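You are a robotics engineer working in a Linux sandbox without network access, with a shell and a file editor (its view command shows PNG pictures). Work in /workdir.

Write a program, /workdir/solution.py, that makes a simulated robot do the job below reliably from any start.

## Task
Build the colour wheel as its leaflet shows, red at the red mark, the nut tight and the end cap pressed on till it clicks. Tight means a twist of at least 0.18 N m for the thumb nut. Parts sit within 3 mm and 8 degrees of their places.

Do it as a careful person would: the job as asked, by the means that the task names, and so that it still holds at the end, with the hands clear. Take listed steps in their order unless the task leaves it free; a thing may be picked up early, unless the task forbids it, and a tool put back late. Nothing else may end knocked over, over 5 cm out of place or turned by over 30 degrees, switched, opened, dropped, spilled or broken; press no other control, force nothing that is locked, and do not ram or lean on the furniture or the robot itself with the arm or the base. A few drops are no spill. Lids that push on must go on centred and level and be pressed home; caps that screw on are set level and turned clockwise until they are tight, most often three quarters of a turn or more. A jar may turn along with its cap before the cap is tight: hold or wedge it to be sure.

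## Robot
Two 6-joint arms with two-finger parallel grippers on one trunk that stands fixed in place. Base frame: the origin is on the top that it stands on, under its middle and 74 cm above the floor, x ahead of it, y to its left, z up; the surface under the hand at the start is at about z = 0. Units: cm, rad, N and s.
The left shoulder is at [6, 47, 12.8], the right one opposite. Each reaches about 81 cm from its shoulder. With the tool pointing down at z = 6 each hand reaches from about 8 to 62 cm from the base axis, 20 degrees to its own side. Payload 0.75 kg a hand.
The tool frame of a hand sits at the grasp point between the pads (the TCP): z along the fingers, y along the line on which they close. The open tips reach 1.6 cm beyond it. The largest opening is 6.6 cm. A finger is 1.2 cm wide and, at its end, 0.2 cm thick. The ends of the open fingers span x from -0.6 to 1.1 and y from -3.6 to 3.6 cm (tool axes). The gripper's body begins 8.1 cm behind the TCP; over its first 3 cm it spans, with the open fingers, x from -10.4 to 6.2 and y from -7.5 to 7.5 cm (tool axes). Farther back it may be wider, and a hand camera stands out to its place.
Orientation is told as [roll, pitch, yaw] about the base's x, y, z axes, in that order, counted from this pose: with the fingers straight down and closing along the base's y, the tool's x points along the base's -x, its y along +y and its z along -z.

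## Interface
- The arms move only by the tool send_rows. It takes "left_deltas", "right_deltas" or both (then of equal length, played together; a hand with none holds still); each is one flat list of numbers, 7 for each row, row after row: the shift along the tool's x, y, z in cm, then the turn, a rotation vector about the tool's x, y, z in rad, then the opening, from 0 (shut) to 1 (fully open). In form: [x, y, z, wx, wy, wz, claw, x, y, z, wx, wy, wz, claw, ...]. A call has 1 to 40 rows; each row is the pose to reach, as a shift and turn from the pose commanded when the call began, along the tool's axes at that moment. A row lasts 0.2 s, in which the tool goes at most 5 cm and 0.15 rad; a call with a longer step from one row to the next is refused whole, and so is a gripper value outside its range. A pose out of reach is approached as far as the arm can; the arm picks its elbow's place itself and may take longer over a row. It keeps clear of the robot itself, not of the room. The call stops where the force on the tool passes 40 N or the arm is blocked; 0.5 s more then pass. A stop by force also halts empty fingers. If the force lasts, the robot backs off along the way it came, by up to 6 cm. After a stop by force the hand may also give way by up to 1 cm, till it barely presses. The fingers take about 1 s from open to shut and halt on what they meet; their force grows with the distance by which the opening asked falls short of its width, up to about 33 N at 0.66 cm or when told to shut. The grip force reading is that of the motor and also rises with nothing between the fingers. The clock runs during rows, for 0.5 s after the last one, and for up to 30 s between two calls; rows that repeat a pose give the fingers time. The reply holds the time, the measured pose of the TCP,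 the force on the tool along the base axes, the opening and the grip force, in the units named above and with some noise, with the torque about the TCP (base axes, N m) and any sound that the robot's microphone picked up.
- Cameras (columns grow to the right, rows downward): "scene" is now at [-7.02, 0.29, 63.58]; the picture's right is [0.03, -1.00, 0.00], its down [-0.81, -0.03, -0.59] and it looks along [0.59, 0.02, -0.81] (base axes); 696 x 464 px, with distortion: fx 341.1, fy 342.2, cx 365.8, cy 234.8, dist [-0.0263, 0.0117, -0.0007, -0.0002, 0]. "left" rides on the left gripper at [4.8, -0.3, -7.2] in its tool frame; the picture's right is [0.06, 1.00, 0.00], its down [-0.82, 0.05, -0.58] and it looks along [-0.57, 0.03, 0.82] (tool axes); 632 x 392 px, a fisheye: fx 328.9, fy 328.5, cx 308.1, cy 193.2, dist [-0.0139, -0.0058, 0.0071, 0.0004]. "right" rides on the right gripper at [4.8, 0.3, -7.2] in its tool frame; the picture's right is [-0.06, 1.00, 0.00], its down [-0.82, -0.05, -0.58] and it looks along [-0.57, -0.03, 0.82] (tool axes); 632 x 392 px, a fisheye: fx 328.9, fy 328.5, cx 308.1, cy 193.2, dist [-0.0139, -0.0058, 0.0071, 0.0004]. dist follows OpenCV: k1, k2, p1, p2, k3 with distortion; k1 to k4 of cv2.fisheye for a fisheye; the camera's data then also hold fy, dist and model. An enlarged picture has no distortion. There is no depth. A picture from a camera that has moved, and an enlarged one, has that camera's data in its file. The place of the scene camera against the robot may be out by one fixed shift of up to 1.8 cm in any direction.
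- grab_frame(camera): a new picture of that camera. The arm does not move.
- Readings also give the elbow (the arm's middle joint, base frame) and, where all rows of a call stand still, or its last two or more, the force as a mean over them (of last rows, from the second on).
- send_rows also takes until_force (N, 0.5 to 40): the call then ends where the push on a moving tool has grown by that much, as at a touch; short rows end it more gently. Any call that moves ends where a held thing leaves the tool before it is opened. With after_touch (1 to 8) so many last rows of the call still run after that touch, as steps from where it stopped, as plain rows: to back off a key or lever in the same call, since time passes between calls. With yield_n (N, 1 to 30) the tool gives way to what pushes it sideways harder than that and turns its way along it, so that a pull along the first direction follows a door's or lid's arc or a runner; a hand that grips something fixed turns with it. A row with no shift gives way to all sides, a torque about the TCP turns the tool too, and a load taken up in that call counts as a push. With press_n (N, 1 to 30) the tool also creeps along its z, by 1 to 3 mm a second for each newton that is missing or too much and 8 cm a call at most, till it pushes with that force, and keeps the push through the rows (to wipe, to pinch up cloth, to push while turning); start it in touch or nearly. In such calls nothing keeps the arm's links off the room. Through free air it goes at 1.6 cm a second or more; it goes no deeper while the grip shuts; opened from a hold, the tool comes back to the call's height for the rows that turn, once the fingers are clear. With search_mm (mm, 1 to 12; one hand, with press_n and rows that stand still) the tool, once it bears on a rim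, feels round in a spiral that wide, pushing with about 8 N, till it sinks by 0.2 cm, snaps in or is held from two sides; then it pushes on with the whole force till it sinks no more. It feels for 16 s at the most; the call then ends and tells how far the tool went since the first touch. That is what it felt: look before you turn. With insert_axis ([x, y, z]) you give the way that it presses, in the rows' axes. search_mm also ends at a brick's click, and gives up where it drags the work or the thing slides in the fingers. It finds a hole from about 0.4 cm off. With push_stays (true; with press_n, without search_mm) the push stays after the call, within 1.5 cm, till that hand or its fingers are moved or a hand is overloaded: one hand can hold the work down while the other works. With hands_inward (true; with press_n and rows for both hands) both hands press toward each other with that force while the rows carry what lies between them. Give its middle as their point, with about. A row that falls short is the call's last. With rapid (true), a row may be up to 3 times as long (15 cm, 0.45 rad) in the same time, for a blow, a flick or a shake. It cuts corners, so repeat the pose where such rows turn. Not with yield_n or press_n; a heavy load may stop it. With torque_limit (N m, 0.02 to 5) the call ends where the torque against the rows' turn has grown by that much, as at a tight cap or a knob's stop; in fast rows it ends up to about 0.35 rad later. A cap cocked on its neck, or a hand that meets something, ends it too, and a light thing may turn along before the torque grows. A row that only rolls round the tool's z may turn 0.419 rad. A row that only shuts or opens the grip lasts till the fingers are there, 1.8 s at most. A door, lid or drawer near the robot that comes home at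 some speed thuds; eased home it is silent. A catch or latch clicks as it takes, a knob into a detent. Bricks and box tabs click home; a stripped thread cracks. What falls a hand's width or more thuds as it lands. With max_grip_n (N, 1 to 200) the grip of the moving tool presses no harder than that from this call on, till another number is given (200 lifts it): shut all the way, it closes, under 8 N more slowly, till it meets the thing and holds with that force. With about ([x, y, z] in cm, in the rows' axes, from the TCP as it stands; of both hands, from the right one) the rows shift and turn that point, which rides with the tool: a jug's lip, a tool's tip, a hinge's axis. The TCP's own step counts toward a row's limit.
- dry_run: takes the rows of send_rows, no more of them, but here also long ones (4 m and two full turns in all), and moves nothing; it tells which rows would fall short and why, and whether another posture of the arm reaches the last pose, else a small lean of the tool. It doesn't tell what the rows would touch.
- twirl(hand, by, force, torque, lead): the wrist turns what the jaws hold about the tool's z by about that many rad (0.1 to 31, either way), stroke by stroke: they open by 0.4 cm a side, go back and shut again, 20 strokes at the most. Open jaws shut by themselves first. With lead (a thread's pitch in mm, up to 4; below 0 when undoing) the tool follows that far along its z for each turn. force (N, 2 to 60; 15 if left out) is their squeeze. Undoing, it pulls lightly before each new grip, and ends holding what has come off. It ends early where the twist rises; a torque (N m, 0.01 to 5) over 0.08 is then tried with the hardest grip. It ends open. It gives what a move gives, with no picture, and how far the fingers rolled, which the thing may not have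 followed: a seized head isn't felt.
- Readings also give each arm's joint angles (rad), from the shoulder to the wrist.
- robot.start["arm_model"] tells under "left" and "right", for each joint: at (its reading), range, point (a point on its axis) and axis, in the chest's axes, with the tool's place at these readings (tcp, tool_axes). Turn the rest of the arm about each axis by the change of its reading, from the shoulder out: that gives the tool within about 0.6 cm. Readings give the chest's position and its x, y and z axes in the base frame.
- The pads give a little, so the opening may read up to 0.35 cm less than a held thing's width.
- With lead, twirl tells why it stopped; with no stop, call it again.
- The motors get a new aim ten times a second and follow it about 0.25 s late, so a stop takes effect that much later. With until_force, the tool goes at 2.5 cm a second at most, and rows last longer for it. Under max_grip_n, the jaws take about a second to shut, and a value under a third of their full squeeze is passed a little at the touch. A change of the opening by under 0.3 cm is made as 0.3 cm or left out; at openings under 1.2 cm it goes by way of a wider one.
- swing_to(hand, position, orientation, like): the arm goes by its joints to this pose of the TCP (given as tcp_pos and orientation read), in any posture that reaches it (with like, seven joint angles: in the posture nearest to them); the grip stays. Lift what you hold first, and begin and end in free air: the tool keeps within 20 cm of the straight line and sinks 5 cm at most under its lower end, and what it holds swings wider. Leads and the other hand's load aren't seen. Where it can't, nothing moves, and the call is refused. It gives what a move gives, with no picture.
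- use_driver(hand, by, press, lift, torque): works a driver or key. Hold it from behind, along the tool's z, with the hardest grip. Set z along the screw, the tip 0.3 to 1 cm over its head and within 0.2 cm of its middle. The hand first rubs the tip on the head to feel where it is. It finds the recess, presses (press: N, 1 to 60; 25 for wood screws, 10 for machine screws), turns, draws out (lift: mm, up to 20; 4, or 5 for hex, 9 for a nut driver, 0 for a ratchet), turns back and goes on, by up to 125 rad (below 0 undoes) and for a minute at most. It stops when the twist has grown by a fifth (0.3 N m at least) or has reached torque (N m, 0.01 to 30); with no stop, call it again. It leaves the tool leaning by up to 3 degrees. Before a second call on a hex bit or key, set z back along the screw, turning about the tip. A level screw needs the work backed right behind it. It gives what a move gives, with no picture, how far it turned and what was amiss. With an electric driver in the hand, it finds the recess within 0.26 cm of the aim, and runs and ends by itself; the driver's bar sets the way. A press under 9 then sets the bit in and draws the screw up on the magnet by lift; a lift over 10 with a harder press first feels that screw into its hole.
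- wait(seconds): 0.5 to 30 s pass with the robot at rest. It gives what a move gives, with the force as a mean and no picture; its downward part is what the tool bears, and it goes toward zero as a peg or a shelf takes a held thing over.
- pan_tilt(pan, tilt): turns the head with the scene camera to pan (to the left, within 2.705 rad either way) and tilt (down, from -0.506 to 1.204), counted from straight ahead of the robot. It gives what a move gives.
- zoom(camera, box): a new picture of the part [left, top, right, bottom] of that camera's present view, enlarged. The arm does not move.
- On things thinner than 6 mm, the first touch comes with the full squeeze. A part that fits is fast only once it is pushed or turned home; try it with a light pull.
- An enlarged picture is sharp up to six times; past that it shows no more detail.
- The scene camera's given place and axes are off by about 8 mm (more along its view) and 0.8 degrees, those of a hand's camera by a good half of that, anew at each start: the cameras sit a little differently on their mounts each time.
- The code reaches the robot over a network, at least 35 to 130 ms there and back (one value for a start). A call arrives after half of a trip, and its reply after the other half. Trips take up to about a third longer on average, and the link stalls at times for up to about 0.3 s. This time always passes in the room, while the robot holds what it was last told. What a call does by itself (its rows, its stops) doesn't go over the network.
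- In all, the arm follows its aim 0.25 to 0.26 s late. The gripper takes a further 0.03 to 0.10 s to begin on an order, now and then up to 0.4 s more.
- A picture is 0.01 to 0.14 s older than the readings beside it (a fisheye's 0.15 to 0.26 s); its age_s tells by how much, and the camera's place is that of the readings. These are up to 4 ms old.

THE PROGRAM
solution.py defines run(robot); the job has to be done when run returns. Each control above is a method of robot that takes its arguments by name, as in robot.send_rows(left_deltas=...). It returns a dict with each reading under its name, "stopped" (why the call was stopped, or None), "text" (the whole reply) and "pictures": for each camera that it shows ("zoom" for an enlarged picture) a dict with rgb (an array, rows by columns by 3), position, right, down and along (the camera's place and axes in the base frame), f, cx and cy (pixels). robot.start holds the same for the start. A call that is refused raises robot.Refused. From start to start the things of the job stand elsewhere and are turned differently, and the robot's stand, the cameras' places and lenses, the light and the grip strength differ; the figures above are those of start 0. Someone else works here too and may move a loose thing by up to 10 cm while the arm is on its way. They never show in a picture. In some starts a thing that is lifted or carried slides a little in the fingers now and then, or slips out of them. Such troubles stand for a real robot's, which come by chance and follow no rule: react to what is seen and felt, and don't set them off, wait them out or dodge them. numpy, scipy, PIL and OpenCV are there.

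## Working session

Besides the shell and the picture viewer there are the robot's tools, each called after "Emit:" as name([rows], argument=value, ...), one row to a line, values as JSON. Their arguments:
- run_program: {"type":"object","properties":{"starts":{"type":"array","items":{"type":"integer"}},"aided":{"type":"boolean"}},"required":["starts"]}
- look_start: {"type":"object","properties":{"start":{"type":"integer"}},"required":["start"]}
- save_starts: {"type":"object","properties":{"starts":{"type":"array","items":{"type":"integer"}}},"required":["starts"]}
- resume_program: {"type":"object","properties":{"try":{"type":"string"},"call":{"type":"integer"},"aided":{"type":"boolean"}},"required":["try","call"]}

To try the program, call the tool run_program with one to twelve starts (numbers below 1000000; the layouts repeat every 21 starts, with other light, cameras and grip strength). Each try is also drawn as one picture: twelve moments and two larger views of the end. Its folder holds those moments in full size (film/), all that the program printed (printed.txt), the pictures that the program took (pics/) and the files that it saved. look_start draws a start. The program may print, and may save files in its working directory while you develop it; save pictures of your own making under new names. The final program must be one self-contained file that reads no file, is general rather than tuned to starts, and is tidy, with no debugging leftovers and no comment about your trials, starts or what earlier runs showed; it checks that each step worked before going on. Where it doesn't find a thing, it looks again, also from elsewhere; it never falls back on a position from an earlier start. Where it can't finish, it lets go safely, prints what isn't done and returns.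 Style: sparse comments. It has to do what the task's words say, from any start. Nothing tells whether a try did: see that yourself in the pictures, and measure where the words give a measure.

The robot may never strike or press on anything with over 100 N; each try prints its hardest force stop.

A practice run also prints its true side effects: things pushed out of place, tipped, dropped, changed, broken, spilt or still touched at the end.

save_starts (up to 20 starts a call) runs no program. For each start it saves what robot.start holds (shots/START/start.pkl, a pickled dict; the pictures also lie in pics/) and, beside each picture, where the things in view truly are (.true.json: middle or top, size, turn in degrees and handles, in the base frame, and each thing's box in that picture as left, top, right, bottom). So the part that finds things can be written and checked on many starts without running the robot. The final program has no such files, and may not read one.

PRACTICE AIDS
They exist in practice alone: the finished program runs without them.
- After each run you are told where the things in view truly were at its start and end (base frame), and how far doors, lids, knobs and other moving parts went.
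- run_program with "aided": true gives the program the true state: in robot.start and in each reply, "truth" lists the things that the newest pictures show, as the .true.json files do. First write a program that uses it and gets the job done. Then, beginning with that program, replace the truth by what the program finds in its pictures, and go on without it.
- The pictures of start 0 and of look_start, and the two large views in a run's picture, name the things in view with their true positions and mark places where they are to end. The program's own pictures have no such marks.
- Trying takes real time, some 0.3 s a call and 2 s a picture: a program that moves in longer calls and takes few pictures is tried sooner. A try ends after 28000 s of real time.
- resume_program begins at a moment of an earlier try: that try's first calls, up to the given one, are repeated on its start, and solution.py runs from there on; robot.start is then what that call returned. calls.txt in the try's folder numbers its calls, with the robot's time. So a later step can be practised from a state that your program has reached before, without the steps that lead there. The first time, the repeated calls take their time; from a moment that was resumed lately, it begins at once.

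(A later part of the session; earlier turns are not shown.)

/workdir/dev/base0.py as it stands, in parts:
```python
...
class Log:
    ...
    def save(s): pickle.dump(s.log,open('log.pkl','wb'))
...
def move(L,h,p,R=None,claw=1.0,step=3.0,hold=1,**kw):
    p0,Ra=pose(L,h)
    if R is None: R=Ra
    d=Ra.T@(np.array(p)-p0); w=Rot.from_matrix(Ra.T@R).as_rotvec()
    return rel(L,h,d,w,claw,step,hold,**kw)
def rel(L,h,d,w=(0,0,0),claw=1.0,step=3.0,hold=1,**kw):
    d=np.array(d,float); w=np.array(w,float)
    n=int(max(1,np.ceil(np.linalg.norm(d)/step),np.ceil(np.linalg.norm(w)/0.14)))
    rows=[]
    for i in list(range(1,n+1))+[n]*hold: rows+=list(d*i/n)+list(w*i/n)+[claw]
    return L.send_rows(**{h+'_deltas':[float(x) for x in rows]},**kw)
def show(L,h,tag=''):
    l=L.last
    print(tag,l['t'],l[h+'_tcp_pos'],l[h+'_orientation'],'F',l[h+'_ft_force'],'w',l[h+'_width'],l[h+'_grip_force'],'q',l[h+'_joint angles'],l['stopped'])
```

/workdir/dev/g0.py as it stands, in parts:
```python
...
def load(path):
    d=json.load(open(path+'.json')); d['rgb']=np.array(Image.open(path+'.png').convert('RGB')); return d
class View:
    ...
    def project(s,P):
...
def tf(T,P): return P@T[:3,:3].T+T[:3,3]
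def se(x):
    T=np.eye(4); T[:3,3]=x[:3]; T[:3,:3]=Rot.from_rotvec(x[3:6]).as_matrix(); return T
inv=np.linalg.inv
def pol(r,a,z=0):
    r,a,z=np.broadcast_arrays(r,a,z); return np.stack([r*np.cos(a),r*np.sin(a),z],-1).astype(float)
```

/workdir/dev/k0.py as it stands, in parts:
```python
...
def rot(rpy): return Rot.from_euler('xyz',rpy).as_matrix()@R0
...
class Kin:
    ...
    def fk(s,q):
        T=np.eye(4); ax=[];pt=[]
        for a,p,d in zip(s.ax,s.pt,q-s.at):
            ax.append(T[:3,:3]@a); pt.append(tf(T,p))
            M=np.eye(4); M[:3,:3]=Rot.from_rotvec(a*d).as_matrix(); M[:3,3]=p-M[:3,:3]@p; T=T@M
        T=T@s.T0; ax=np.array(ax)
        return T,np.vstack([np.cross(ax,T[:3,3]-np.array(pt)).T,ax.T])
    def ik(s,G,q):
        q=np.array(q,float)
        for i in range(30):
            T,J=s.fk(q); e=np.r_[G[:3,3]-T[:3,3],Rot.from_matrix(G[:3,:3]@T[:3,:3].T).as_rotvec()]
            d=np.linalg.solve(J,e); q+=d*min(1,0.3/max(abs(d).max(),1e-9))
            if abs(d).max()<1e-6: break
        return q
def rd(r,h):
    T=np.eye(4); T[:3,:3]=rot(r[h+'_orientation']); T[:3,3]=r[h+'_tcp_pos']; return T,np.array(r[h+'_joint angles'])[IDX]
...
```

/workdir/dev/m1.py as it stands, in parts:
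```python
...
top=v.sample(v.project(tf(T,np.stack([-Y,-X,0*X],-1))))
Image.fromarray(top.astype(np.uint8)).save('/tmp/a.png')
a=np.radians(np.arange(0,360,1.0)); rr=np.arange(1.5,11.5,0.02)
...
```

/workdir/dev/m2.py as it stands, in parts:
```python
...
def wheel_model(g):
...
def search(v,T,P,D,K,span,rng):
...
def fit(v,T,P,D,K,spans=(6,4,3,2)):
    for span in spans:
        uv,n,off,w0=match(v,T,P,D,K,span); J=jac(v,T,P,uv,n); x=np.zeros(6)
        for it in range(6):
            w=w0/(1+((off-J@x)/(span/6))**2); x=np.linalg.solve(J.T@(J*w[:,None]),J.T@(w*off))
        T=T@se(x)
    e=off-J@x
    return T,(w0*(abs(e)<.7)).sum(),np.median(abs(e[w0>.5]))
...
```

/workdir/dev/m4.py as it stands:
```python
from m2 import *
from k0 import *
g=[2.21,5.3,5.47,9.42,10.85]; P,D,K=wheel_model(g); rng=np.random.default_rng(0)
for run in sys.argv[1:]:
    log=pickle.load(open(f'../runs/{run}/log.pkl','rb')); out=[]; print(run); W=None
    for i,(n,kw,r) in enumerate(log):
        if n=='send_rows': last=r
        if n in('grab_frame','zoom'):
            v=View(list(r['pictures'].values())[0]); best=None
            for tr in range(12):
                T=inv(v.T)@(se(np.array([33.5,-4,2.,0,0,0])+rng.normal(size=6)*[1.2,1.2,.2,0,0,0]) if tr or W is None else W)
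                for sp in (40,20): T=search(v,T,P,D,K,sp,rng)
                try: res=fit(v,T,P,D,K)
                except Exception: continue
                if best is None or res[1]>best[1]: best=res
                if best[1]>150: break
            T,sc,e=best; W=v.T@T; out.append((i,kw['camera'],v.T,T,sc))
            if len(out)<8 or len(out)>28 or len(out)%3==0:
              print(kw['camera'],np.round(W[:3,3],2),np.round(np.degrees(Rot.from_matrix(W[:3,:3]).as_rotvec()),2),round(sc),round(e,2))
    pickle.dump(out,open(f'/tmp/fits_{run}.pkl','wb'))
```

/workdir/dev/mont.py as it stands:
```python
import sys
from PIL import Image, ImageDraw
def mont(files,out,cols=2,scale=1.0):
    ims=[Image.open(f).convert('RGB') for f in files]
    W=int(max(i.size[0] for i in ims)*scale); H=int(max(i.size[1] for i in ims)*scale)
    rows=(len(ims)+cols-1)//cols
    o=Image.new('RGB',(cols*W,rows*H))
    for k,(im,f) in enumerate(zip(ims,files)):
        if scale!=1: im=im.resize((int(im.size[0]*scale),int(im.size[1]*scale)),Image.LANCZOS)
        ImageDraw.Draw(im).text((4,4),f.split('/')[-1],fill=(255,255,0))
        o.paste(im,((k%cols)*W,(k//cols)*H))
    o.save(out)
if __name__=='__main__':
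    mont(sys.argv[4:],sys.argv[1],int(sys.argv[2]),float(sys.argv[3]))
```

```bash
cd /workdir/dev; cat > e3.py <<'EOF'
def run(robot):
    L=Log(robot)
    try:
        print(L.dry_run(right_deltas=[0,0,0,0,0,0,1])); print(L.dry_run(right_deltas=[-60,0,0,0,0,0,1]))
        move(L,'left',[30,32,24],rot([0,0,0]))
        for h,sg in (('right',-1),('left',1)):
            K=Kin(robot.start,h)
            for p in ([22,sg*25,14],[32,sg*4,14]):
                move(L,h,p,rot([0,0,0]))
                T,q=rd(L.last,h); qc=K.ik(T,q)+[0,-0.005,-0.025,0,0,0]
                for sn in [4,4,4,-1,-1,-1,-1,-1,-1,-1,-1,0,0,1,1,1,1,1,1,1,1,0,-8,8,-8]:
                    qn=qc+sn*np.array([3,5,-6,2,3,2])*1e-3
                    D=inv(K.fk(qc)[0])@K.fk(qn)[0]; qc=qn
                    rel(L,h,D[:3,3],Rot.from_matrix(D[:3,:3]).as_rotvec(),hold=0)
            rng=np.random.default_rng(1)
            for k in range(12):
                T,q=rd(L.last,h)
                w=rng.uniform(-2.2,2.2) if k%2 else 0.0
                base=-sg*1.05
                yaw=base*-1*-1*-1*-1+0
                y=(-sg*-1.05*-1)+0
                yaw=(1.05 if h=='right' else -1.05)+rng.uniform(-1.3,1.3)
                R=rot([rng.uniform(-.3,.3),rng.uniform(-.3,.3),yaw])
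                p=np.array([33,-4,0])+R@[3,0,0]+[rng.uniform(-4,0),sg*rng.uniform(2,9),rng.uniform(14,19)]
                move(L,h,p,R,hold=2); L.grab_frame(camera=h)
            move(L,h,[31,sg*3,16],rot([0,0,0]))
            for c in (1,.7,.4,.1):
                rel(L,h,[0,0,0],claw=c,hold=2); L.grab_frame(camera=h)
            move(L,h,[30,sg*32,24],rot([0,0,0]))
    finally:
        L.save()
EOF
(cat base0.py; sed -n '/^def tf/,$p' g0.py; sed -n '/^IDX/,/^if __name__/p' k0.py | head -n -1; cat e3.py) > ../solution.py
```

```text
(no output)
```

Emit:
run_program(starts=[1,5])

```text
start 1: the program ran to its end; ended at 186 s after 175 calls; force stops 0; side effects: none; picture: runs/005_start1/film.png
truly, at the start (base frame, cm): red colour block middle [13.9, -8.6, 0.8], turned -101.0 degrees; orange colour block middle [33.3, -44.5, 1.7], turned -17.0 degrees; yellow colour block middle [18.5, 16.8, 1.3], turned 1.0 degrees; green colour block middle [45.2, 35.9, 1.7], turned -16.0 degrees; teal colour block middle [33.5, -28.7, 1.7], turned -82.0 degrees; blue colour block middle [12.7, 2.3, 0.8], turned 67.0 degrees; purple colour block middle [21.7, -38.4, 1.7], turned -131.0 degrees; pink colour block middle [33.6, 37.9, 1.7], turned 144.0 degrees; white shade block middle [41.9, 17.3, 2.3], turned -96.0 degrees; grey shade block middle [48.9, -37.5, 2.3], turned 146.0 degrees; black shade block middle [43.4, 27.6, 2.3], turned 48.0 degrees; brown shade block middle [41.9, -26.7, 2.3], turned -83.0 degrees; wooden hub middle [34.4, -19.7, 2.8], turned 152.0 degrees; pointer middle [46.6, -6.6, 1.3], turned 98.0 degrees; steel collar middle [51.6, -13.6, 1.3], turned -165.0 degrees; thumb nut middle [49.7, -25.2, 1.6], turned -90.0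 degrees
truly, at the end (base frame, cm): red colour block middle [13.9, -8.6, 0.8], turned -101.0 degrees; orange colour block middle [33.3, -44.5, 1.7], turned -17.0 degrees; yellow colour block middle [18.5, 16.8, 1.3], turned 1.0 degrees; green colour block middle [45.2, 35.9, 1.7], turned -16.0 degrees; teal colour block middle [33.5, -28.7, 1.7], turned -82.0 degrees; blue colour block middle [12.7, 2.3, 0.8], turned 67.0 degrees; purple colour block middle [21.7, -38.4, 1.7], turned -131.0 degrees; pink colour block middle [33.6, 37.9, 1.7], turned 144.0 degrees; white shade block middle [41.9, 17.3, 2.3], turned -96.0 degrees; grey shade block middle [48.9, -37.5, 2.3], turned 146.0 degrees; black shade block middle [43.4, 27.6, 2.3], turned 48.0 degrees; brown shade block middle [41.9, -26.7, 2.3], turned -83.0 degrees; wooden hub middle [34.4, -19.7, 2.8], turned 152.0 degrees; pointer middle [46.6, -6.6, 1.3], turned 98.0 degrees; steel collar middle [51.6, -13.6, 1.3], turned -165.0 degrees; thumb nut middle [49.7, -25.2, 1.6], turned -90.0 degrees
{'stopped': None, 'text': 'every row is in reach', 'every row is in reach': '', 'pictures': {}}
{'stopped': None, 'text': 'right hand would fall short: row 1 (row 1: joint 5 at its end (1 is at the shoulder); short by 40.1 cm and 0.0 rad; no clear posture reaches the last pose from here)', 'right hand would fall short': 'row 1 (row 1: joint 5 at its end (1 is at the shoulder); short by 40.1 cm and 0.0 rad; no clear posture reaches the last pose from here)', 'pictures': {}}

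start 5: the program ran to its end; ended at 171 s after 175 calls; force stops 0; side effects: none; picture: runs/005_start5/film.png
truly, at the start (base frame, cm): red colour block middle [18.9, -22.2, 1.3], turned -139.0 degrees; orange colour block middle [49.3, -44.6, 1.7], turned -176.0 degrees; yellow colour block middle [17.3, 11.7, 1.2], turned -38.0 degrees; green colour block middle [33.3, 21.2, 1.7], turned -46.0 degrees; teal colour block middle [33.5, -28.7, 1.7], turned -82.0 degrees; blue colour block middle [17.8, 31.0, 1.2], turned -60.0 degrees; purple colour block middle [26.7, -38.8, 1.7], turned 177.0 degrees; pink colour block middle [33.5, 31.3, 1.7], turned -95.0 degrees; white shade block middle [46.6, 12.4, 2.3], turned 157.0 degrees; grey shade block middle [48.4, -37.0, 2.3], turned 46.0 degrees; black shade block middle [47.2, 27.2, 2.3], turned 148.0 degrees; brown shade block middle [41.9, -26.7, 2.3], turned -83.0 degrees; wooden hub middle [34.3, 9.7, 2.8], turned 93.0 degrees; pointer middle [47.2, -0.3, 1.3], turned 91.0 degrees; steel collar middle [45.5, -18.4, 1.3], turned 41.0 degrees; thumb nut middle [51.4, -26.8, 1.6], turned 136.0 degrees
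truly, at the end (base frame, cm): red colour block middle [18.9, -22.2, 1.3], turned -139.0 degrees; orange colour block middle [49.3, -44.6, 1.7], turned -176.0 degrees; yellow colour block middle [17.3, 11.7, 1.2], turned -38.0 degrees; green colour block middle [33.3, 21.2, 1.7], turned -46.0 degrees; teal colour block middle [33.5, -28.7, 1.7], turned -82.0 degrees; blue colour block middle [17.8, 31.0, 1.2], turned -60.0 degrees; purple colour block middle [26.7, -38.8, 1.7], turned 177.0 degrees; pink colour block middle [33.5, 31.3, 1.7], turned -95.0 degrees; white shade block middle [46.6, 12.4, 2.3], turned 157.0 degrees; grey shade block middle [48.4, -37.0, 2.3], turned 46.0 degrees; black shade block middle [47.2, 27.2, 2.3], turned 148.0 degrees; brown shade block middle [41.9, -26.7, 2.3], turned -83.0 degrees; wooden hub middle [34.3, 9.7, 2.8], turned 93.0 degrees; pointer middle [47.2, -0.3, 1.3], turned 91.0 degrees; steel collar middle [45.5, -18.4, 1.3], turned 41.0 degrees; thumb nut middle [51.4, -26.8, 1.6], turned 136.0 degrees
{'stopped': None, 'text': 'every row is in reach', 'every row is in reach': '', 'pictures': {}}
{'stopped': None, 'text': 'right hand would fall short: row 1 (row 1: joint 5 at its end (1 is at the shoulder); short by 43.1 cm and 0.0 rad; no clear posture reaches the last pose from here)', 'right hand would fall short': 'row 1 (row 1: joint 5 at its end (1 is at the shoulder); short by 43.1 cm and 0.0 rad; no clear posture reaches the last pose from here)', 'pictures': {}}
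```

```bash
cd /workdir/dev; cat > k2.py <<'EOF'
from k0 import *
import matplotlib; matplotlib.use('Agg'); import matplotlib.pyplot as plt
fig,ax=plt.subplots(4,6,figsize=(16,9))
seq=[4,4,4,-1,-1,-1,-1,-1,-1,-1,-1,0,0,1,1,1,1,1,1,1,1,0,-8,8,-8]
row=0
for run in ('005_start1','005_start5'):
    log=pickle.load(open(f'../runs/{run}/log.pkl','rb'))
    for h in ('right','left'):
        K=Kin(log[0][2],h)
        rs=[r for n,kw,r in log if n=='send_rows' and h+'_deltas' in kw]
        if h=='left': rs=rs[1:]
        for b in (0,43):
            Q=np.array([K.ik(*rd(r,h)) for r in rs[b:b+26]]); Q=(Q[1:]-Q[0])*1000
            C=np.cumsum(seq)[:,None]*np.array([3,5,-6,2,3,2])
            for j in range(6): ax[row,j].plot(C[:,j],C[:,j]-Q[:,j],'.-'); ax[row,j].grid(True)
        row+=1
plt.tight_layout(); plt.savefig('/tmp/a.png',dpi=80)
EOF
python3 k2.py; sed -i 's/if len(out)<8 or len(out)>28 or len(out)%3==0:/if sc<150:/' m4.py;  export OMP_NUM_THREADS=1 OPENBLAS_NUM_THREADS=1; (python3 m4.py 005_start1 > /tmp/o1 &  python3 m4.py 005_start5 >/tmp/o2; wait); cat /tmp/o1 /tmp/o2
```

```text
005_start1
005_start5Traceback (most recent call last):
  File "/workdir/dev/k2.py", line 2, in <module>
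    import matplotlib; matplotlib.use('Agg'); import matplotlib.pyplot as plt
    ^^^^^^^^^^^^^^^^^
ModuleNotFoundError: No module named 'matplotlib'
```

View /tmp/a.png

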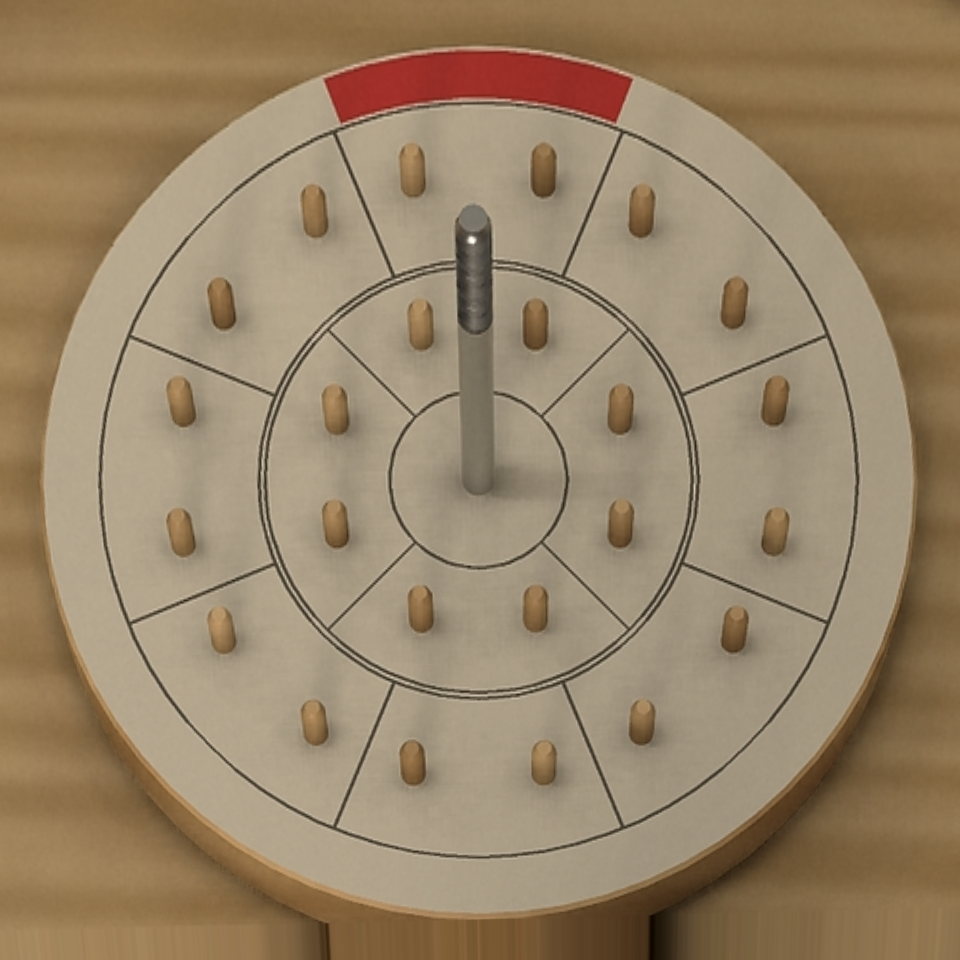

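```bash
cd /workdir/dev; cat > k2.py <<'EOF'
from k0 import *
seq=[4,4,4,-1,-1,-1,-1,-1,-1,-1,-1,0,0,1,1,1,1,1,1,1,1,0,-8,8,-8]
for run in ('005_start1','005_start5'):
    log=pickle.load(open(f'../runs/{run}/log.pkl','rb'))
    for h in ('right','left'):
        K=Kin(log[0][2],h)
        rs=[r for n,kw,r in log if n=='send_rows' and h+'_deltas' in kw]
        if h=='left': rs=rs[1:]
        for b in (0,26):
            Q=np.array([K.ik(*rd(r,h)) for r in rs[b:b+26]]); Q=(Q[1:]-Q[0])*1000
            C=np.cumsum(seq)[:,None]*np.array([3,5,-6,2,3,2])
            if b==26 and h=='right':
              for j in range(6): print(run,h,b,j,' '.join('%3d'%x for x in np.round(C[:,j]-Q[:,j])))
            E=C-Q; print(run,h,b,'full band',np.round(E[[1,2,19,20,23]].mean(0)-E[[9,10,22,24]].mean(0),1))
EOF
python3 k2.py
cat > c1.py <<'EOF'
from k0 import *
for run in ('005_start1','005_start5'):
    log=pickle.load(open(f'../runs/{run}/log.pkl','rb')); fits=pickle.load(open(f'/tmp/fits_{run}.pkl','rb'))
    for h in ('right','left'):
        K=Kin(log[0][2],h); obs=[]
        for i,c,Tc,T,sc in fits:
            if c==h:
                r=[r for n,kw,r in log[:i] if n=='send_rows'][-1]; Tt,q=rd(r,h); obs.append((K.ik(Tt,q),Tt,Tc,T))
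        M0=inv(obs[0][1])@obs[0][2]
        def res(x,mode):
            out=[]
            for q,Tt,Tc,T in obs:
                H=Tc@inv(M0)
                if mode>=1: H=H@inv(K.fk(q)[0])@K.fk(q+x[12:18])[0]
                if mode==2: H=H.copy(); H[:3,:3]=se(np.r_[0,0,0,x[18:21]])[:3,:3]@H[:3,:3]
                E=inv(se(x[:6]))@H@se(x[6:12])@M0@T
                out.append(np.r_[E[:3,3],Rot.from_matrix(E[:3,:3]).as_rotvec()*15])
            return np.r_[np.ravel(out),x[6:9]*.1,x[9:12]*5,x[12:]*1]
        for mode in (0,1,2):
            r=least_squares(res,np.r_[33,-4,2,np.zeros(18)],args=(mode,),loss='soft_l1',f_scale=.1); e=r.fun[:6*len(obs)].reshape(-1,6)
            print(run,h,mode,'rms',e[:,:3].std(0),np.degrees(e[:,3:].std(0)/15)); print('   W',r.x[:3],np.degrees(r.x[3:6]),'M',r.x[6:9],np.degrees(r.x[9:12]),'dq',np.degrees(r.x[12:]))
EOF
python3 c1.py
```

```text
005_start1 right 0 full band [  6.8  17.1 -21.6   8.3   8.2   2.8]
005_start1 right 26 0  -3  -2  -2  -6  -9 -11 -11 -11 -12  -9 -12 -12 -11  -8  -5  -2  -3  -3  -2  -2  -1  -2  -9  -3  -9
005_start1 right 26 1   0  -3  -6  -9 -15 -20 -25 -29 -31 -28 -31 -29 -29 -24 -18 -14 -10  -6  -2  -3   0   0 -34   2 -26
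005_start1 right 26 2   0   6   9  14  20  21  19  18  23  20  25  22  22  15   9   7   4   8   4   4   0   0  27  -4  17
005_start1 right 26 3   5   6   3   1   0  -2  -1   0  -1  -5  -1  -2  -2   1   3   5   7   4   5   5   7   6  -4   5   1
005_start1 right 26 4   3  -3  -3   2  -1  -3  -2   1  -3   0  -3  -2  -2   2   4  -1   1  -2   5   0   4   3  -6   6   1
005_start1 right 26 5   1   0   5  -3  -4  -6  -6  -4  -4  -2  -4  -3  -2  -1   1   5   3   0   0  -3  -3  -4  -5  -2 -10
005_start1 right 26 full band [  7.8  27.7 -19.4   7.2   2.6   4.6]
005_start1 left 0 full band [ 11.   16.8 -22.2   2.8   8.2   8.5]
005_start1 left 26 full band [  6.2  29.6 -22.    7.2   4.8   6.8]
005_start5 right 0 full band [ 10.1  18.  -18.3   5.7   4.9   8. ]
005_start5 right 26 0   0   1  -2  -5  -5  -5  -7  -6  -8  -7  -5  -5  -5  -2   1   1   2   0  -1   0   2   2  -9  -2  -4
005_start5 right 26 1   2   1   3  -3  -7 -13 -18 -22 -22 -26 -28 -27 -26 -21 -16  -9  -5   1   5   3   8   7 -25   9 -18
005_start5 right 26 2   0   0  -5   4   7  15  18  18  14  19  21  20  20  14   7   0   6   2  -2  -1  -6  -5  18  -4   6
005_start5 right 26 3   4   3   8  -1  -3  -5   1   0  -1  -3  -5  -5  -5  -3  -1   3   3   6   7   7   3   3   0   7  -2
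005_start5 right 26 4   1  -1   5   0  -1  -5  -4  -4  -3  -6  -9  -9 -10  -7  -3   2  -5  -1   2   0   3   2  -7  -2   2
005_start5 right 26 5  -3   1  -1  -4  -6  -6  -8  -7  -8  -8  -5  -5  -5  -3  -1   0   0   1  -1  -1   1   1 -15  -1  -7
005_start5 right 26 full band [  6.   29.1 -19.1   8.2   5.9   8.7]
005_start5 left 0 full band [  8.9  16.5 -22.6   5.    8.3  11.9]
005_start5 left 26 full band [  7.3  29.2 -24.    4.9   8.7  10.4]
005_start1 right 0 rms [0.143 0.058 0.243] [0.094 0.215 0.299]
   W [31.859 -3.321  2.966] [ 2.88   0.429 -0.902] M [-0.594  0.609  0.327] [-0.215 -0.524 -1.272] dq [0. 0. 0. 0. 0. 0. 0. 0. 0.]
005_start1 right 1 rms [0.023 0.027 0.026] [0.043 0.057 0.049]
   W [32.214 -5.117  2.284] [ 0.186  0.455 -1.198] M [-0.581  0.534  0.241] [-0.165 -0.509 -0.052] dq [-0.514  0.183  0.465 -1.425  1.627 -1.332  0.     0.     0.   ]
005_start1 right 2 rms [0.024 0.025 0.02 ] [0.041 0.051 0.061]
   W [32.297 -5.212  1.943] [-0.26   0.617 -1.431] M [-0.586  0.544  0.242] [-0.16  -0.514 -0.057] dq [-0.574  0.575  0.45  -1.523  1.513 -1.485 -0.166  0.104 -0.342]
005_start1 left 0 rms [0.187 0.105 0.242] [0.163 0.176 0.383]
   W [32.898 -4.022  1.956] [ 3.327 -3.657 -2.53 ] M [-0.062  0.494  0.638] [-0.694 -0.155  2.498] dq [0. 0. 0. 0. 0. 0. 0. 0. 0.]
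005_start1 left 1 rms [0.022 0.016 0.022] [0.038 0.041 0.019]
   W [31.412 -5.659  2.989] [-0.102 -0.758 -1.354] M [-0.12   0.454  0.788] [-0.408 -0.072  0.061] dq [-0.176 -0.813 -0.042  3.963 -0.657 -1.57   0.     0.     0.   ]
005_start1 left 2 rms [0.022 0.015 0.021] [0.038 0.04  0.019]
   W [31.381 -5.657  2.896] [ 0.056 -0.817 -1.315] M [-0.121  0.449  0.796] [-0.409 -0.072  0.062] dq [-0.11  -0.748 -0.026  3.977 -0.68  -1.592  0.113 -0.099  0.127]
005_start5 right 0 rms [0.101 0.105 0.179] [0.121 0.084 0.337]
   W [31.616 -4.543  2.813] [ 1.507  2.665 -1.887] M [ 0.101 -0.186 -0.771] [-0.08  -0.41  -0.691] dq [0. 0. 0. 0. 0. 0. 0. 0. 0.]
005_start5 right 1 rms [0.025 0.029 0.03 ] [0.043 0.038 0.044]
   W [33.174 -5.366  2.898] [ 0.616 -0.211 -1.126] M [ 0.166 -0.319 -0.468] [ 0.08  -0.458 -0.047] dq [-0.148 -0.581  0.229 -2.777 -0.475 -1.188  0.     0.     0.   ]
005_start5 right 2 rms [0.025 0.025 0.02 ] [0.043 0.029 0.058]
   W [33.261 -5.434  2.536] [ 0.123 -0.255 -1.372] M [ 0.157 -0.308 -0.461] [ 0.081 -0.465 -0.054] dq [-0.142 -0.186  0.25  -2.85  -0.63  -1.37  -0.223 -0.112 -0.453]
005_start5 left 0 rms [0.043 0.027 0.034] [0.047 0.059 0.118]
   W [32.293 -4.504  2.549] [ 0.6   -0.194 -0.049] M [-0.353  0.617  0.466] [ 0.091 -0.222 -1.036] dq [0. 0. 0. 0. 0. 0. 0. 0. 0.]
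005_start5 left 1 rms [0.043 0.024 0.028] [0.054 0.045 0.109]
   W [33.103 -4.322  2.96 ] [-0.068 -0.496  0.829] M [-0.369  0.609  0.562] [ 0.105 -0.224 -0.042] dq [-0.811 -0.562  0.183  0.059 -0.353  1.058  0.     0.     0.   ]
005_start5 left 2 rms [0.04  0.024 0.026] [0.06  0.049 0.109]
   W [32.923 -4.453  3.139] [-0.39  -0.415  0.461] M [-0.368  0.617  0.541] [ 0.108 -0.218 -0.045] dq [-0.666 -0.658  0.125  0.031 -0.27   1.13  -0.27   0.126 -0.297]
```

```bash
cd /workdir/dev; cat > e4.py <<'EOF'
def run(robot):
    L=Log(robot)
    try:
        h='right'
        L.pan_tilt(pan=0.0,tilt=1.0)
        L.grab_frame(camera='scene')
        sc=L.last['pictures']['scene']; C=np.array(sc['position'])
        def zoomat(p,half):
            d=np.array(p)-C; u=sc['cx']+sc['f']*d@sc['right']/(d@sc['along']); v=sc['cy']+sc['f']*d@sc['down']/(d@sc['along'])
            L.zoom(camera='scene',box=[int(u-half*1.5),int(v-half),int(u+half*1.5),int(v+half)])
        zoomat([34,0,3],60)
        p=np.array([30.,-8,24]); d=p-[0,5,0]-C; d/=np.linalg.norm(d)
        z=np.array([0,1.,0]); z-=d*(d@z); z/=np.linalg.norm(z)
        move(L,h,[28,-15,24],rot([0,0,0.6]))
        for x in (-d,np.cross(d,z)):
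            R=np.stack([x,np.cross(z,x),z],1)
            move(L,h,p,R,claw=0.5); move(L,h,p,R,claw=0.5); show(L,h); print(R)
            zoomat(p-z*4,60)
        move(L,h,[28,-15,24],rot([0,0,0.6]))
        for p in ([46.5,-12.3,5.5],[46,-20,6],[46,-3,6]):
            move(L,h,np.array(p)+[0,0,4],rot([0,0,0])); move(L,h,p,rot([0,0,0]),hold=2); L.zoom(camera=h,box=[200,40,420,260])
        move(L,h,[30,-30,20],rot([0,0,0]))
        h='left'
        move(L,h,[40,20,14],rot([0,0,0]))
        for p in ([45,22,8],[44,15,9],[32,23,7]):
            move(L,h,p,rot([0,0,0]),hold=2); L.zoom(camera=h,box=[200,40,420,260])
        move(L,h,[32,4,14],rot([0,0,0])); move(L,h,[29.5,0.5,11],rot([0,0,0]),hold=2); L.zoom(camera=h,box=[200,40,420,260])
        move(L,h,[18,0.5,11],rot([0,0,0]),claw=0.); move(L,h,[18,0.5,3.2],rot([0,0,0]),claw=0.);  move(L,h,[18,0.5,3.2],rot([0,0,0]),claw=0.)
        for i in range(8):
            rel(L,h,[-1,0,0],claw=0.,step=0.3,until_force=25); show(L,h,'push')
            if L.last['stopped']: break
        rel(L,h,[3,0,-5],claw=0.); move(L,h,[30,30,20],rot([0,0,0]))
        zoomat([34,0,3],60)
    finally:
        L.save()
EOF
cat base0.py e4.py > ../solution.py
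```

```text
(no output)
```

Emit:
run_program(starts=[0])

```text
start 0: the program ran to its end; ended at 62 s after 45 calls; force stops 0; side effects: none; picture: runs/006_start0/film.png
truly, at the start (base frame, cm): red colour block middle [21.7, -15.4, 1.7], turned -22.0 degrees; orange colour block middle [34.1, -38.0, 1.7], turned -107.0 degrees; yellow colour block middle [14.7, 8.2, 0.8], turned -122.0 degrees; green colour block middle [36.3, 23.0, 1.7], turned -90.0 degrees; teal colour block middle [33.5, -23.7, 1.7], turned -82.0 degrees; blue colour block middle [17.9, 36.0, 1.2], turned -56.0 degrees; purple colour block middle [21.0, -32.5, 1.7], turned 53.0 degrees; pink colour block middle [48.9, 34.6, 1.7], turned -9.0 degrees; white shade block middle [41.9, 22.3, 2.3], turned -96.0 degrees; grey shade block middle [43.4, -39.1, 2.3], turned 50.0 degrees; black shade block middle [35.2, 41.2, 2.3], turned 90.0 degrees; brown shade block middle [41.1, -17.3, 2.3], turned -84.0 degrees; wooden hub middle [48.7, 14.8, 2.8], turned -90.0 degrees; pointer middle [49.0, 2.5, 1.3], turned 96.0 degrees; steel collar middle [46.8, -12.3, 1.3], turned -180.0 degrees; thumb nut middle [49.7, -20.2, 1.6], turned -90.0 degrees
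truly, at the end (base frame, cm): red colour block middle [22.1, -15.4, 1.7], turned -22.0 degrees; orange colour block middle [34.5, -38.1, 1.7], turned -107.0 degrees; yellow colour block middle [14.7, 8.2, 0.8], turned -122.0 degrees; green colour block middle [36.6, 23.0, 1.7], turned -90.0 degrees; teal colour block middle [33.9, -23.8, 1.7], turned -82.0 degrees; blue colour block middle [18.0, 36.0, 1.2], turned -57.0 degrees; purple colour block middle [21.4, -32.6, 1.7], turned 53.0 degrees; pink colour block middle [49.1, 34.6, 1.7], turned -9.0 degrees; white shade block middle [42.2, 22.3, 2.3], turned -96.0 degrees; grey shade block middle [43.8, -39.1, 2.3], turned 50.0 degrees; black shade block middle [35.4, 41.2, 2.3], turned 90.0 degrees; brown shade block middle [41.5, -17.4, 2.3], turned -84.0 degrees; wooden hub middle [49.0, 14.8, 2.8], turned -90.0 degrees; pointer middle [49.3, 2.5, 1.3], turned 97.0 degrees; steel collar middle [47.2, -12.3, 1.3], turned -180.0 degrees; thumb nut middle [50.1, -20.2, 1.6], turned -90.0 degrees
 7.7 [30.03, -7.99, 23.66] [1.326, 0.78, -0.342] F [5.2, 2.7, -0.3] w 3.3 0.0 q [0.757, -0.089, 0.0, 2.229, 2.011, 0.714, 0.108] None
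[[-0.67317889  0.72163451  0.16147391]
 [ 0.23325137  0.          0.97241647]
 [ 0.70172928  0.69227425 -0.16832223]]
 11.8 [29.71, -8.05, 23.96] [-1.335, 0.761, -3.135] F [-0.6, -0.9, -1.9] w 3.3 0.1 q [0.757, -0.099, 0.0, 2.229, 1.993, 0.719, 1.696] None
[[ 0.72163451  0.67317889  0.16147391]
 [ 0.         -0.23325137  0.97241647]
 [ 0.69227425 -0.70172928 -0.16832223]]
push 47.4 [18.53, 0.82, 2.68] [0.01, 0.004, 0.005] F [-2.1, 8.2, 0.3] w 0.0 26.2 q [1.306, 0.553, 0.0, 1.45, 0.002, 1.15, 1.309] None
push 49.0 [19.4, 0.88, 2.67] [0.01, 0.004, 0.005] F [-2.8, 8.6, -0.5] w 0.0 25.7 q [1.288, 0.559, 0.0, 1.438, 0.002, 1.155, 1.292] None
push 50.5 [20.46, 0.84, 2.68] [0.012, 0.005, 0.005] F [-3.1, 9.2, 0.5] w 0.0 25.3 q [1.267, 0.571, 0.0, 1.417, 0.002, 1.166, 1.269] None
push 52.1 [20.49, 0.57, 2.6] [0.013, 0.012, -0.01] F [-6.4, 8.2, 0.9] w 0.0 26.2 q [1.265, 0.581, 0.0, 1.401, 0.01, 1.175, 1.25] None
push 53.6 [20.49, 0.21, 2.58] [0.012, 0.021, -0.024] F [-8.7, 9.0, 1.4] w 0.0 26.0 q [1.264, 0.595, 0.0, 1.377, 0.019, 1.187, 1.232] None
push 55.2 [20.51, 0.13, 2.52] [0.016, 0.03, -0.039] F [-11.6, 10.6, 1.8] w 0.0 25.9 q [1.26, 0.602, 0.0, 1.367, 0.026, 1.197, 1.211] None
push 56.7 [20.51, -0.0, 2.47] [0.023, 0.04, -0.051] F [-16.1, 14.5, 2.3] w 0.0 25.7 q [1.258, 0.614, 0.0, 1.347, 0.033, 1.215, 1.196] None
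push 58.2 [20.91, -0.29, 2.49] [0.016, 0.044, -0.061] F [-17.6, 10.9, 1.3] w 0.0 25.9 q [1.251, 0.627, 0.0, 1.326, 0.038, 1.22, 1.176] None
```

```bash
cd /workdir/runs/006_start0; ls pics | grep png | tr '\n' ' '; F=($(ls pics/*zoom.png)); python3 ../../dev/mont.py /tmp/a.png 2 1 ${F[1]} ${F[2]} ${F[0]} ${F[10]};  python3 ../../dev/mont.py /tmp/b.png 3 0.75 ${F[3]} ${F[4]} ${F[5]} ${F[6]} ${F[7]} ${F[9]}
```

```text
000_left.png 000_right.png 000_scene.png 002_scene.png 003_zoom.png 008_zoom.png 012_zoom.png 017_zoom.png 021_zoom.png 024_zoom.png 030_zoom.png 032_zoom.png 034_zoom.png 038_zoom.png 055_zoom.png 
```

View /tmp/a.png

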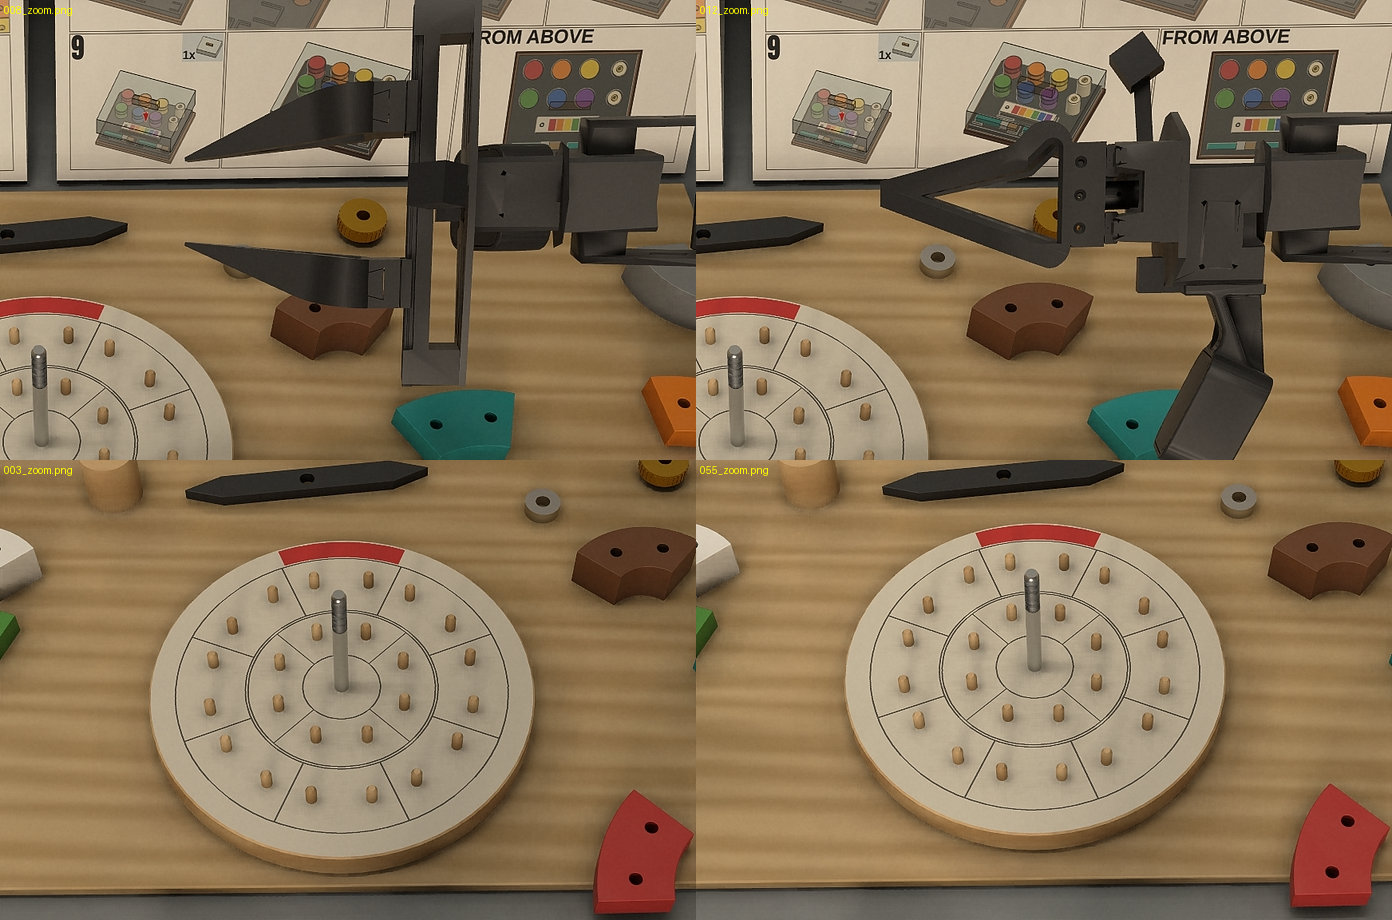

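View /tmp/b.png

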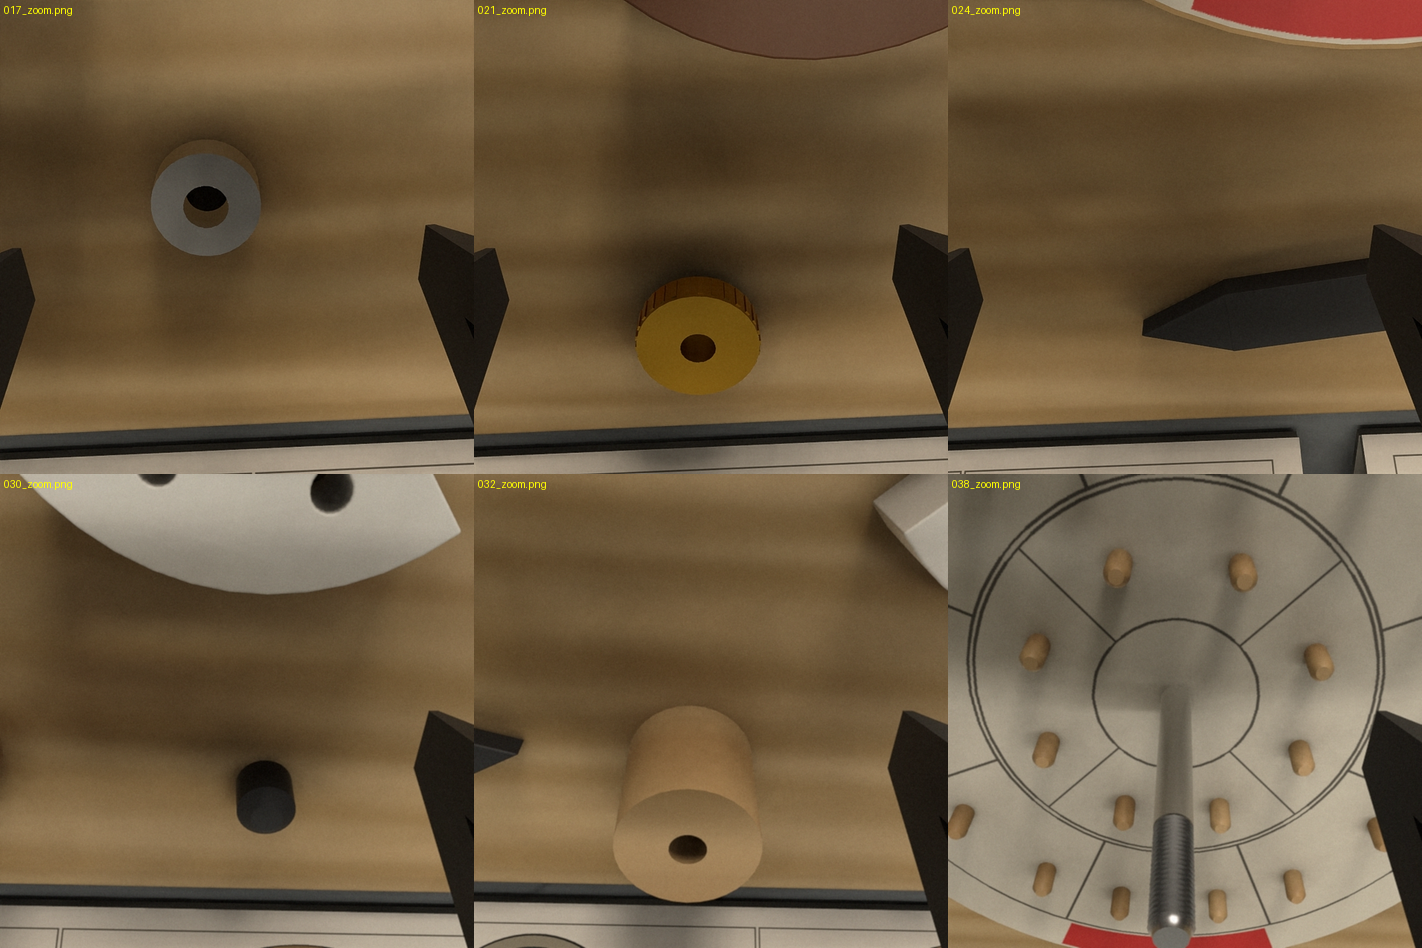

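```bash
cd /workdir/dev; cat > c2.py <<'EOF'
from k0 import *
for run in ('005_start1','005_start5'):
    log=pickle.load(open(f'../runs/{run}/log.pkl','rb')); fits=pickle.load(open(f'/tmp/fits_{run}.pkl','rb'))
    for h in ('right','left'):
        K=Kin(log[0][2],h); obs=[]
        for i,c,Tc,T,sc in fits:
            if c==h:
                r=[r for n,kw,r in log[:i] if n=='send_rows'][-1]; Tt,q=rd(r,h); obs.append((K.ik(Tt,q),Tt,Tc,T))
        M0=inv(obs[0][1])@obs[0][2]
        def res(x):
            out=[]
            for q,Tt,Tc,T in obs:
                H=Tc@inv(M0)
                H=H@inv(K.fk(q)[0])@K.fk(q+x[12:18])[0]
                T=T.copy(); T[:3,3]*=1+x[18]
                E=inv(se(x[:6]))@H@se(x[6:12])@M0@T
                out.append(np.r_[E[:3,3],Rot.from_matrix(E[:3,:3]).as_rotvec()*15])
            return np.r_[np.ravel(out),x[6:9]*.1,x[9:12]*5,x[12:18]*1,x[3:5]*5]
        r=least_squares(res,np.r_[33,-4,2,np.zeros(16)],loss='soft_l1',f_scale=.1); e=r.fun[:6*len(obs)].reshape(-1,6)
        print(run,h,'scale',r.x[18],'W',r.x[:3],np.degrees(r.x[3:6]),'M',r.x[6:9],np.degrees(r.x[9:12]),'dq',np.degrees(r.x[12:18]))
        print(M0)
EOF
python3 c2.py
cat > m5.py <<'EOF'
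from m2 import *
np.set_printoptions(suppress=True,precision=3,linewidth=170)
g=[2.21,5.3,5.47,9.42,10.85]; P,D,K=wheel_model(g); rng=np.random.default_rng(0)
def wfit(v):
    best=None
    for tr in range(12):
        T=inv(v.T)@(se(np.array([33.5,0,2.,0,0,0])+rng.normal(size=6)*[1.2,1.2,.2,0,0,0]))
        for sp in (40,20): T=search(v,T,P,D,K,sp,rng)
        res=fit(v,T,P,D,K)
        if best is None or res[1]>best[1]: best=res
    return best
v=View(load('../runs/001_start0/pics/008_zoom')); T,sc,e=wfit(v); print(sc,e,inv(T)[:3,3])
pickle.dump(T,open('/tmp/Ts.pkl','wb'))
def back(v,uv,z):
    C=inv(T); d=C[:3,:3]@np.r_[(np.array(uv)-v.c)/v.f,1]; return C[:3,3]+d*(z-C[2,3])/d[2]
for z in (7.6,8,8.4): print('post',z,back(v,(344.5,122),z),back(v,(344.5,167),z-2.2))
v8=View(load('../runs/001_start0/pics/009_zoom')); v9=View(load('../runs/001_start0/pics/010_zoom'))
for zb in (-1.4,-1.6,-1.8):
    print(zb,'hub',back(v8,(535,66),zb+3.8),'collar',back(v9,(180,180),zb+.8),'nut',back(v9,(388.5,114),zb+1.4),'green',back(v8,(256,332),zb+1.5),back(v8,(337,334),zb+1.5),'white',back(v8,(299,201),zb+2.7),back(v8,(366.5,208),zb+2.7))
a=np.radians(np.arange(150,210,1.0))
for z in (-1.2,-1.3,-1.4,-1.5,-1.6,-1.7,-1.8): print(z,v.project(tf(T,pol(10.95,np.radians([125.,140,-130]),z))).round(1).tolist())
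EOF
python3 m5.py
```

```text
005_start1 right scale -0.013073475903328363 W [31.973 -4.95   2.621] [ 0.076  0.358 -0.683] M [-0.675  0.499  0.279] [-0.156 -0.53  -0.052] dq [-0.029  0.354  0.001 -1.554  1.974 -1.355]
[[-0.06  -0.817 -0.574  4.668]
 [ 0.998 -0.049 -0.034  0.301]
 [-0.    -0.575  0.818 -7.095]
 [ 0.     0.     0.     1.   ]]
005_start1 left scale -0.010039261092450314 W [31.209 -5.59   2.849] [ 0.17  -0.514 -1.504] M [-0.189  0.455  0.825] [-0.399 -0.065  0.061] dq [-0.041 -0.491 -0.071  4.024 -0.594 -1.578]
[[ 0.058 -0.817 -0.573  4.713]
 [ 0.998  0.048  0.033 -0.319]
 [ 0.001 -0.574  0.819 -7.25 ]
 [ 0.     0.     0.     1.   ]]
005_start5 right scale -0.014068418748195805 W [33.143 -5.411  2.926] [ 0.177 -0.068 -0.979] M [ 0.051 -0.346 -0.428] [ 0.09  -0.461 -0.048] dq [-0.022 -0.016 -0.226 -2.887 -0.135 -1.213]
[[-0.06  -0.817 -0.574  4.79 ]
 [ 0.998 -0.049 -0.033  0.178]
 [-0.001 -0.575  0.818 -7.147]
 [ 0.     0.     0.     1.   ]]
005_start5 left scale -0.014080127762950067 W [32.755 -4.306  2.915] [ 0.186 -0.252  0.522] M [-0.461  0.606  0.615] [ 0.11  -0.222 -0.041] dq [-0.527 -0.247  0.12   0.139 -0.26   1.035]
[[ 0.062 -0.817 -0.573  4.815]
 [ 0.998  0.051  0.035 -0.228]
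 [ 0.    -0.574  0.819 -7.272]
 [ 0.     0.     0.     1.   ]]
374.71634 0.12441123309496965 [-41.819  -0.805  61.555]
post 7.6 [ 0.611 -0.004  7.6  ] [-0.077 -0.02   5.4  ]
post 8 [ 0.296 -0.01   8.   ] [-0.375 -0.026  5.8  ]
post 8.4 [-0.018 -0.016  8.4  ] [-0.672 -0.031  6.2  ]
-1.4 hub [16.331 14.566  2.4  ] collar [ 14.403 -12.71   -0.6  ] nut [ 17.328 -20.631   0.   ] green [ 3.851 24.425  0.1  ] [ 3.819 21.199  0.1  ] white [ 9.631 23.546  1.3  ] [ 9.313 20.726  1.3  ]
-1.6 hub [16.528 14.618  2.2  ] collar [ 14.584 -12.749  -0.8  ] nut [ 17.52  -20.696  -0.2  ] green [ 3.999 24.507 -0.1  ] [ 3.968 21.271 -0.1  ] white [ 9.802 23.626  1.1  ] [ 9.483 20.797  1.1  ]
-1.8 hub [16.724 14.67   2.   ] collar [ 14.765 -12.787  -1.   ] nut [ 17.712 -20.76   -0.4  ] green [ 4.148 24.589 -0.3  ] [ 4.117 21.342 -0.3  ] white [ 9.972 23.707  0.9  ] [ 9.652 20.869  0.9  ]
-1.2 [[134.7, 368.6], [175.1, 412.6], [535.9, 392.2]]
-1.3 [[134.9, 369.7], [175.2, 413.7], [535.7, 393.3]]
-1.4 [[135.1, 370.9], [175.4, 414.8], [535.5, 394.4]]
-1.5 [[135.4, 372.0], [175.6, 415.9], [535.3, 395.5]]
-1.6 [[135.6, 373.1], [175.8, 417.0], [535.0, 396.7]]
-1.7 [[135.8, 374.3], [176.0, 418.2], [534.8, 397.8]]
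-1.8 [[136.0, 375.4], [176.2, 419.3], [534.6, 398.9]]
```

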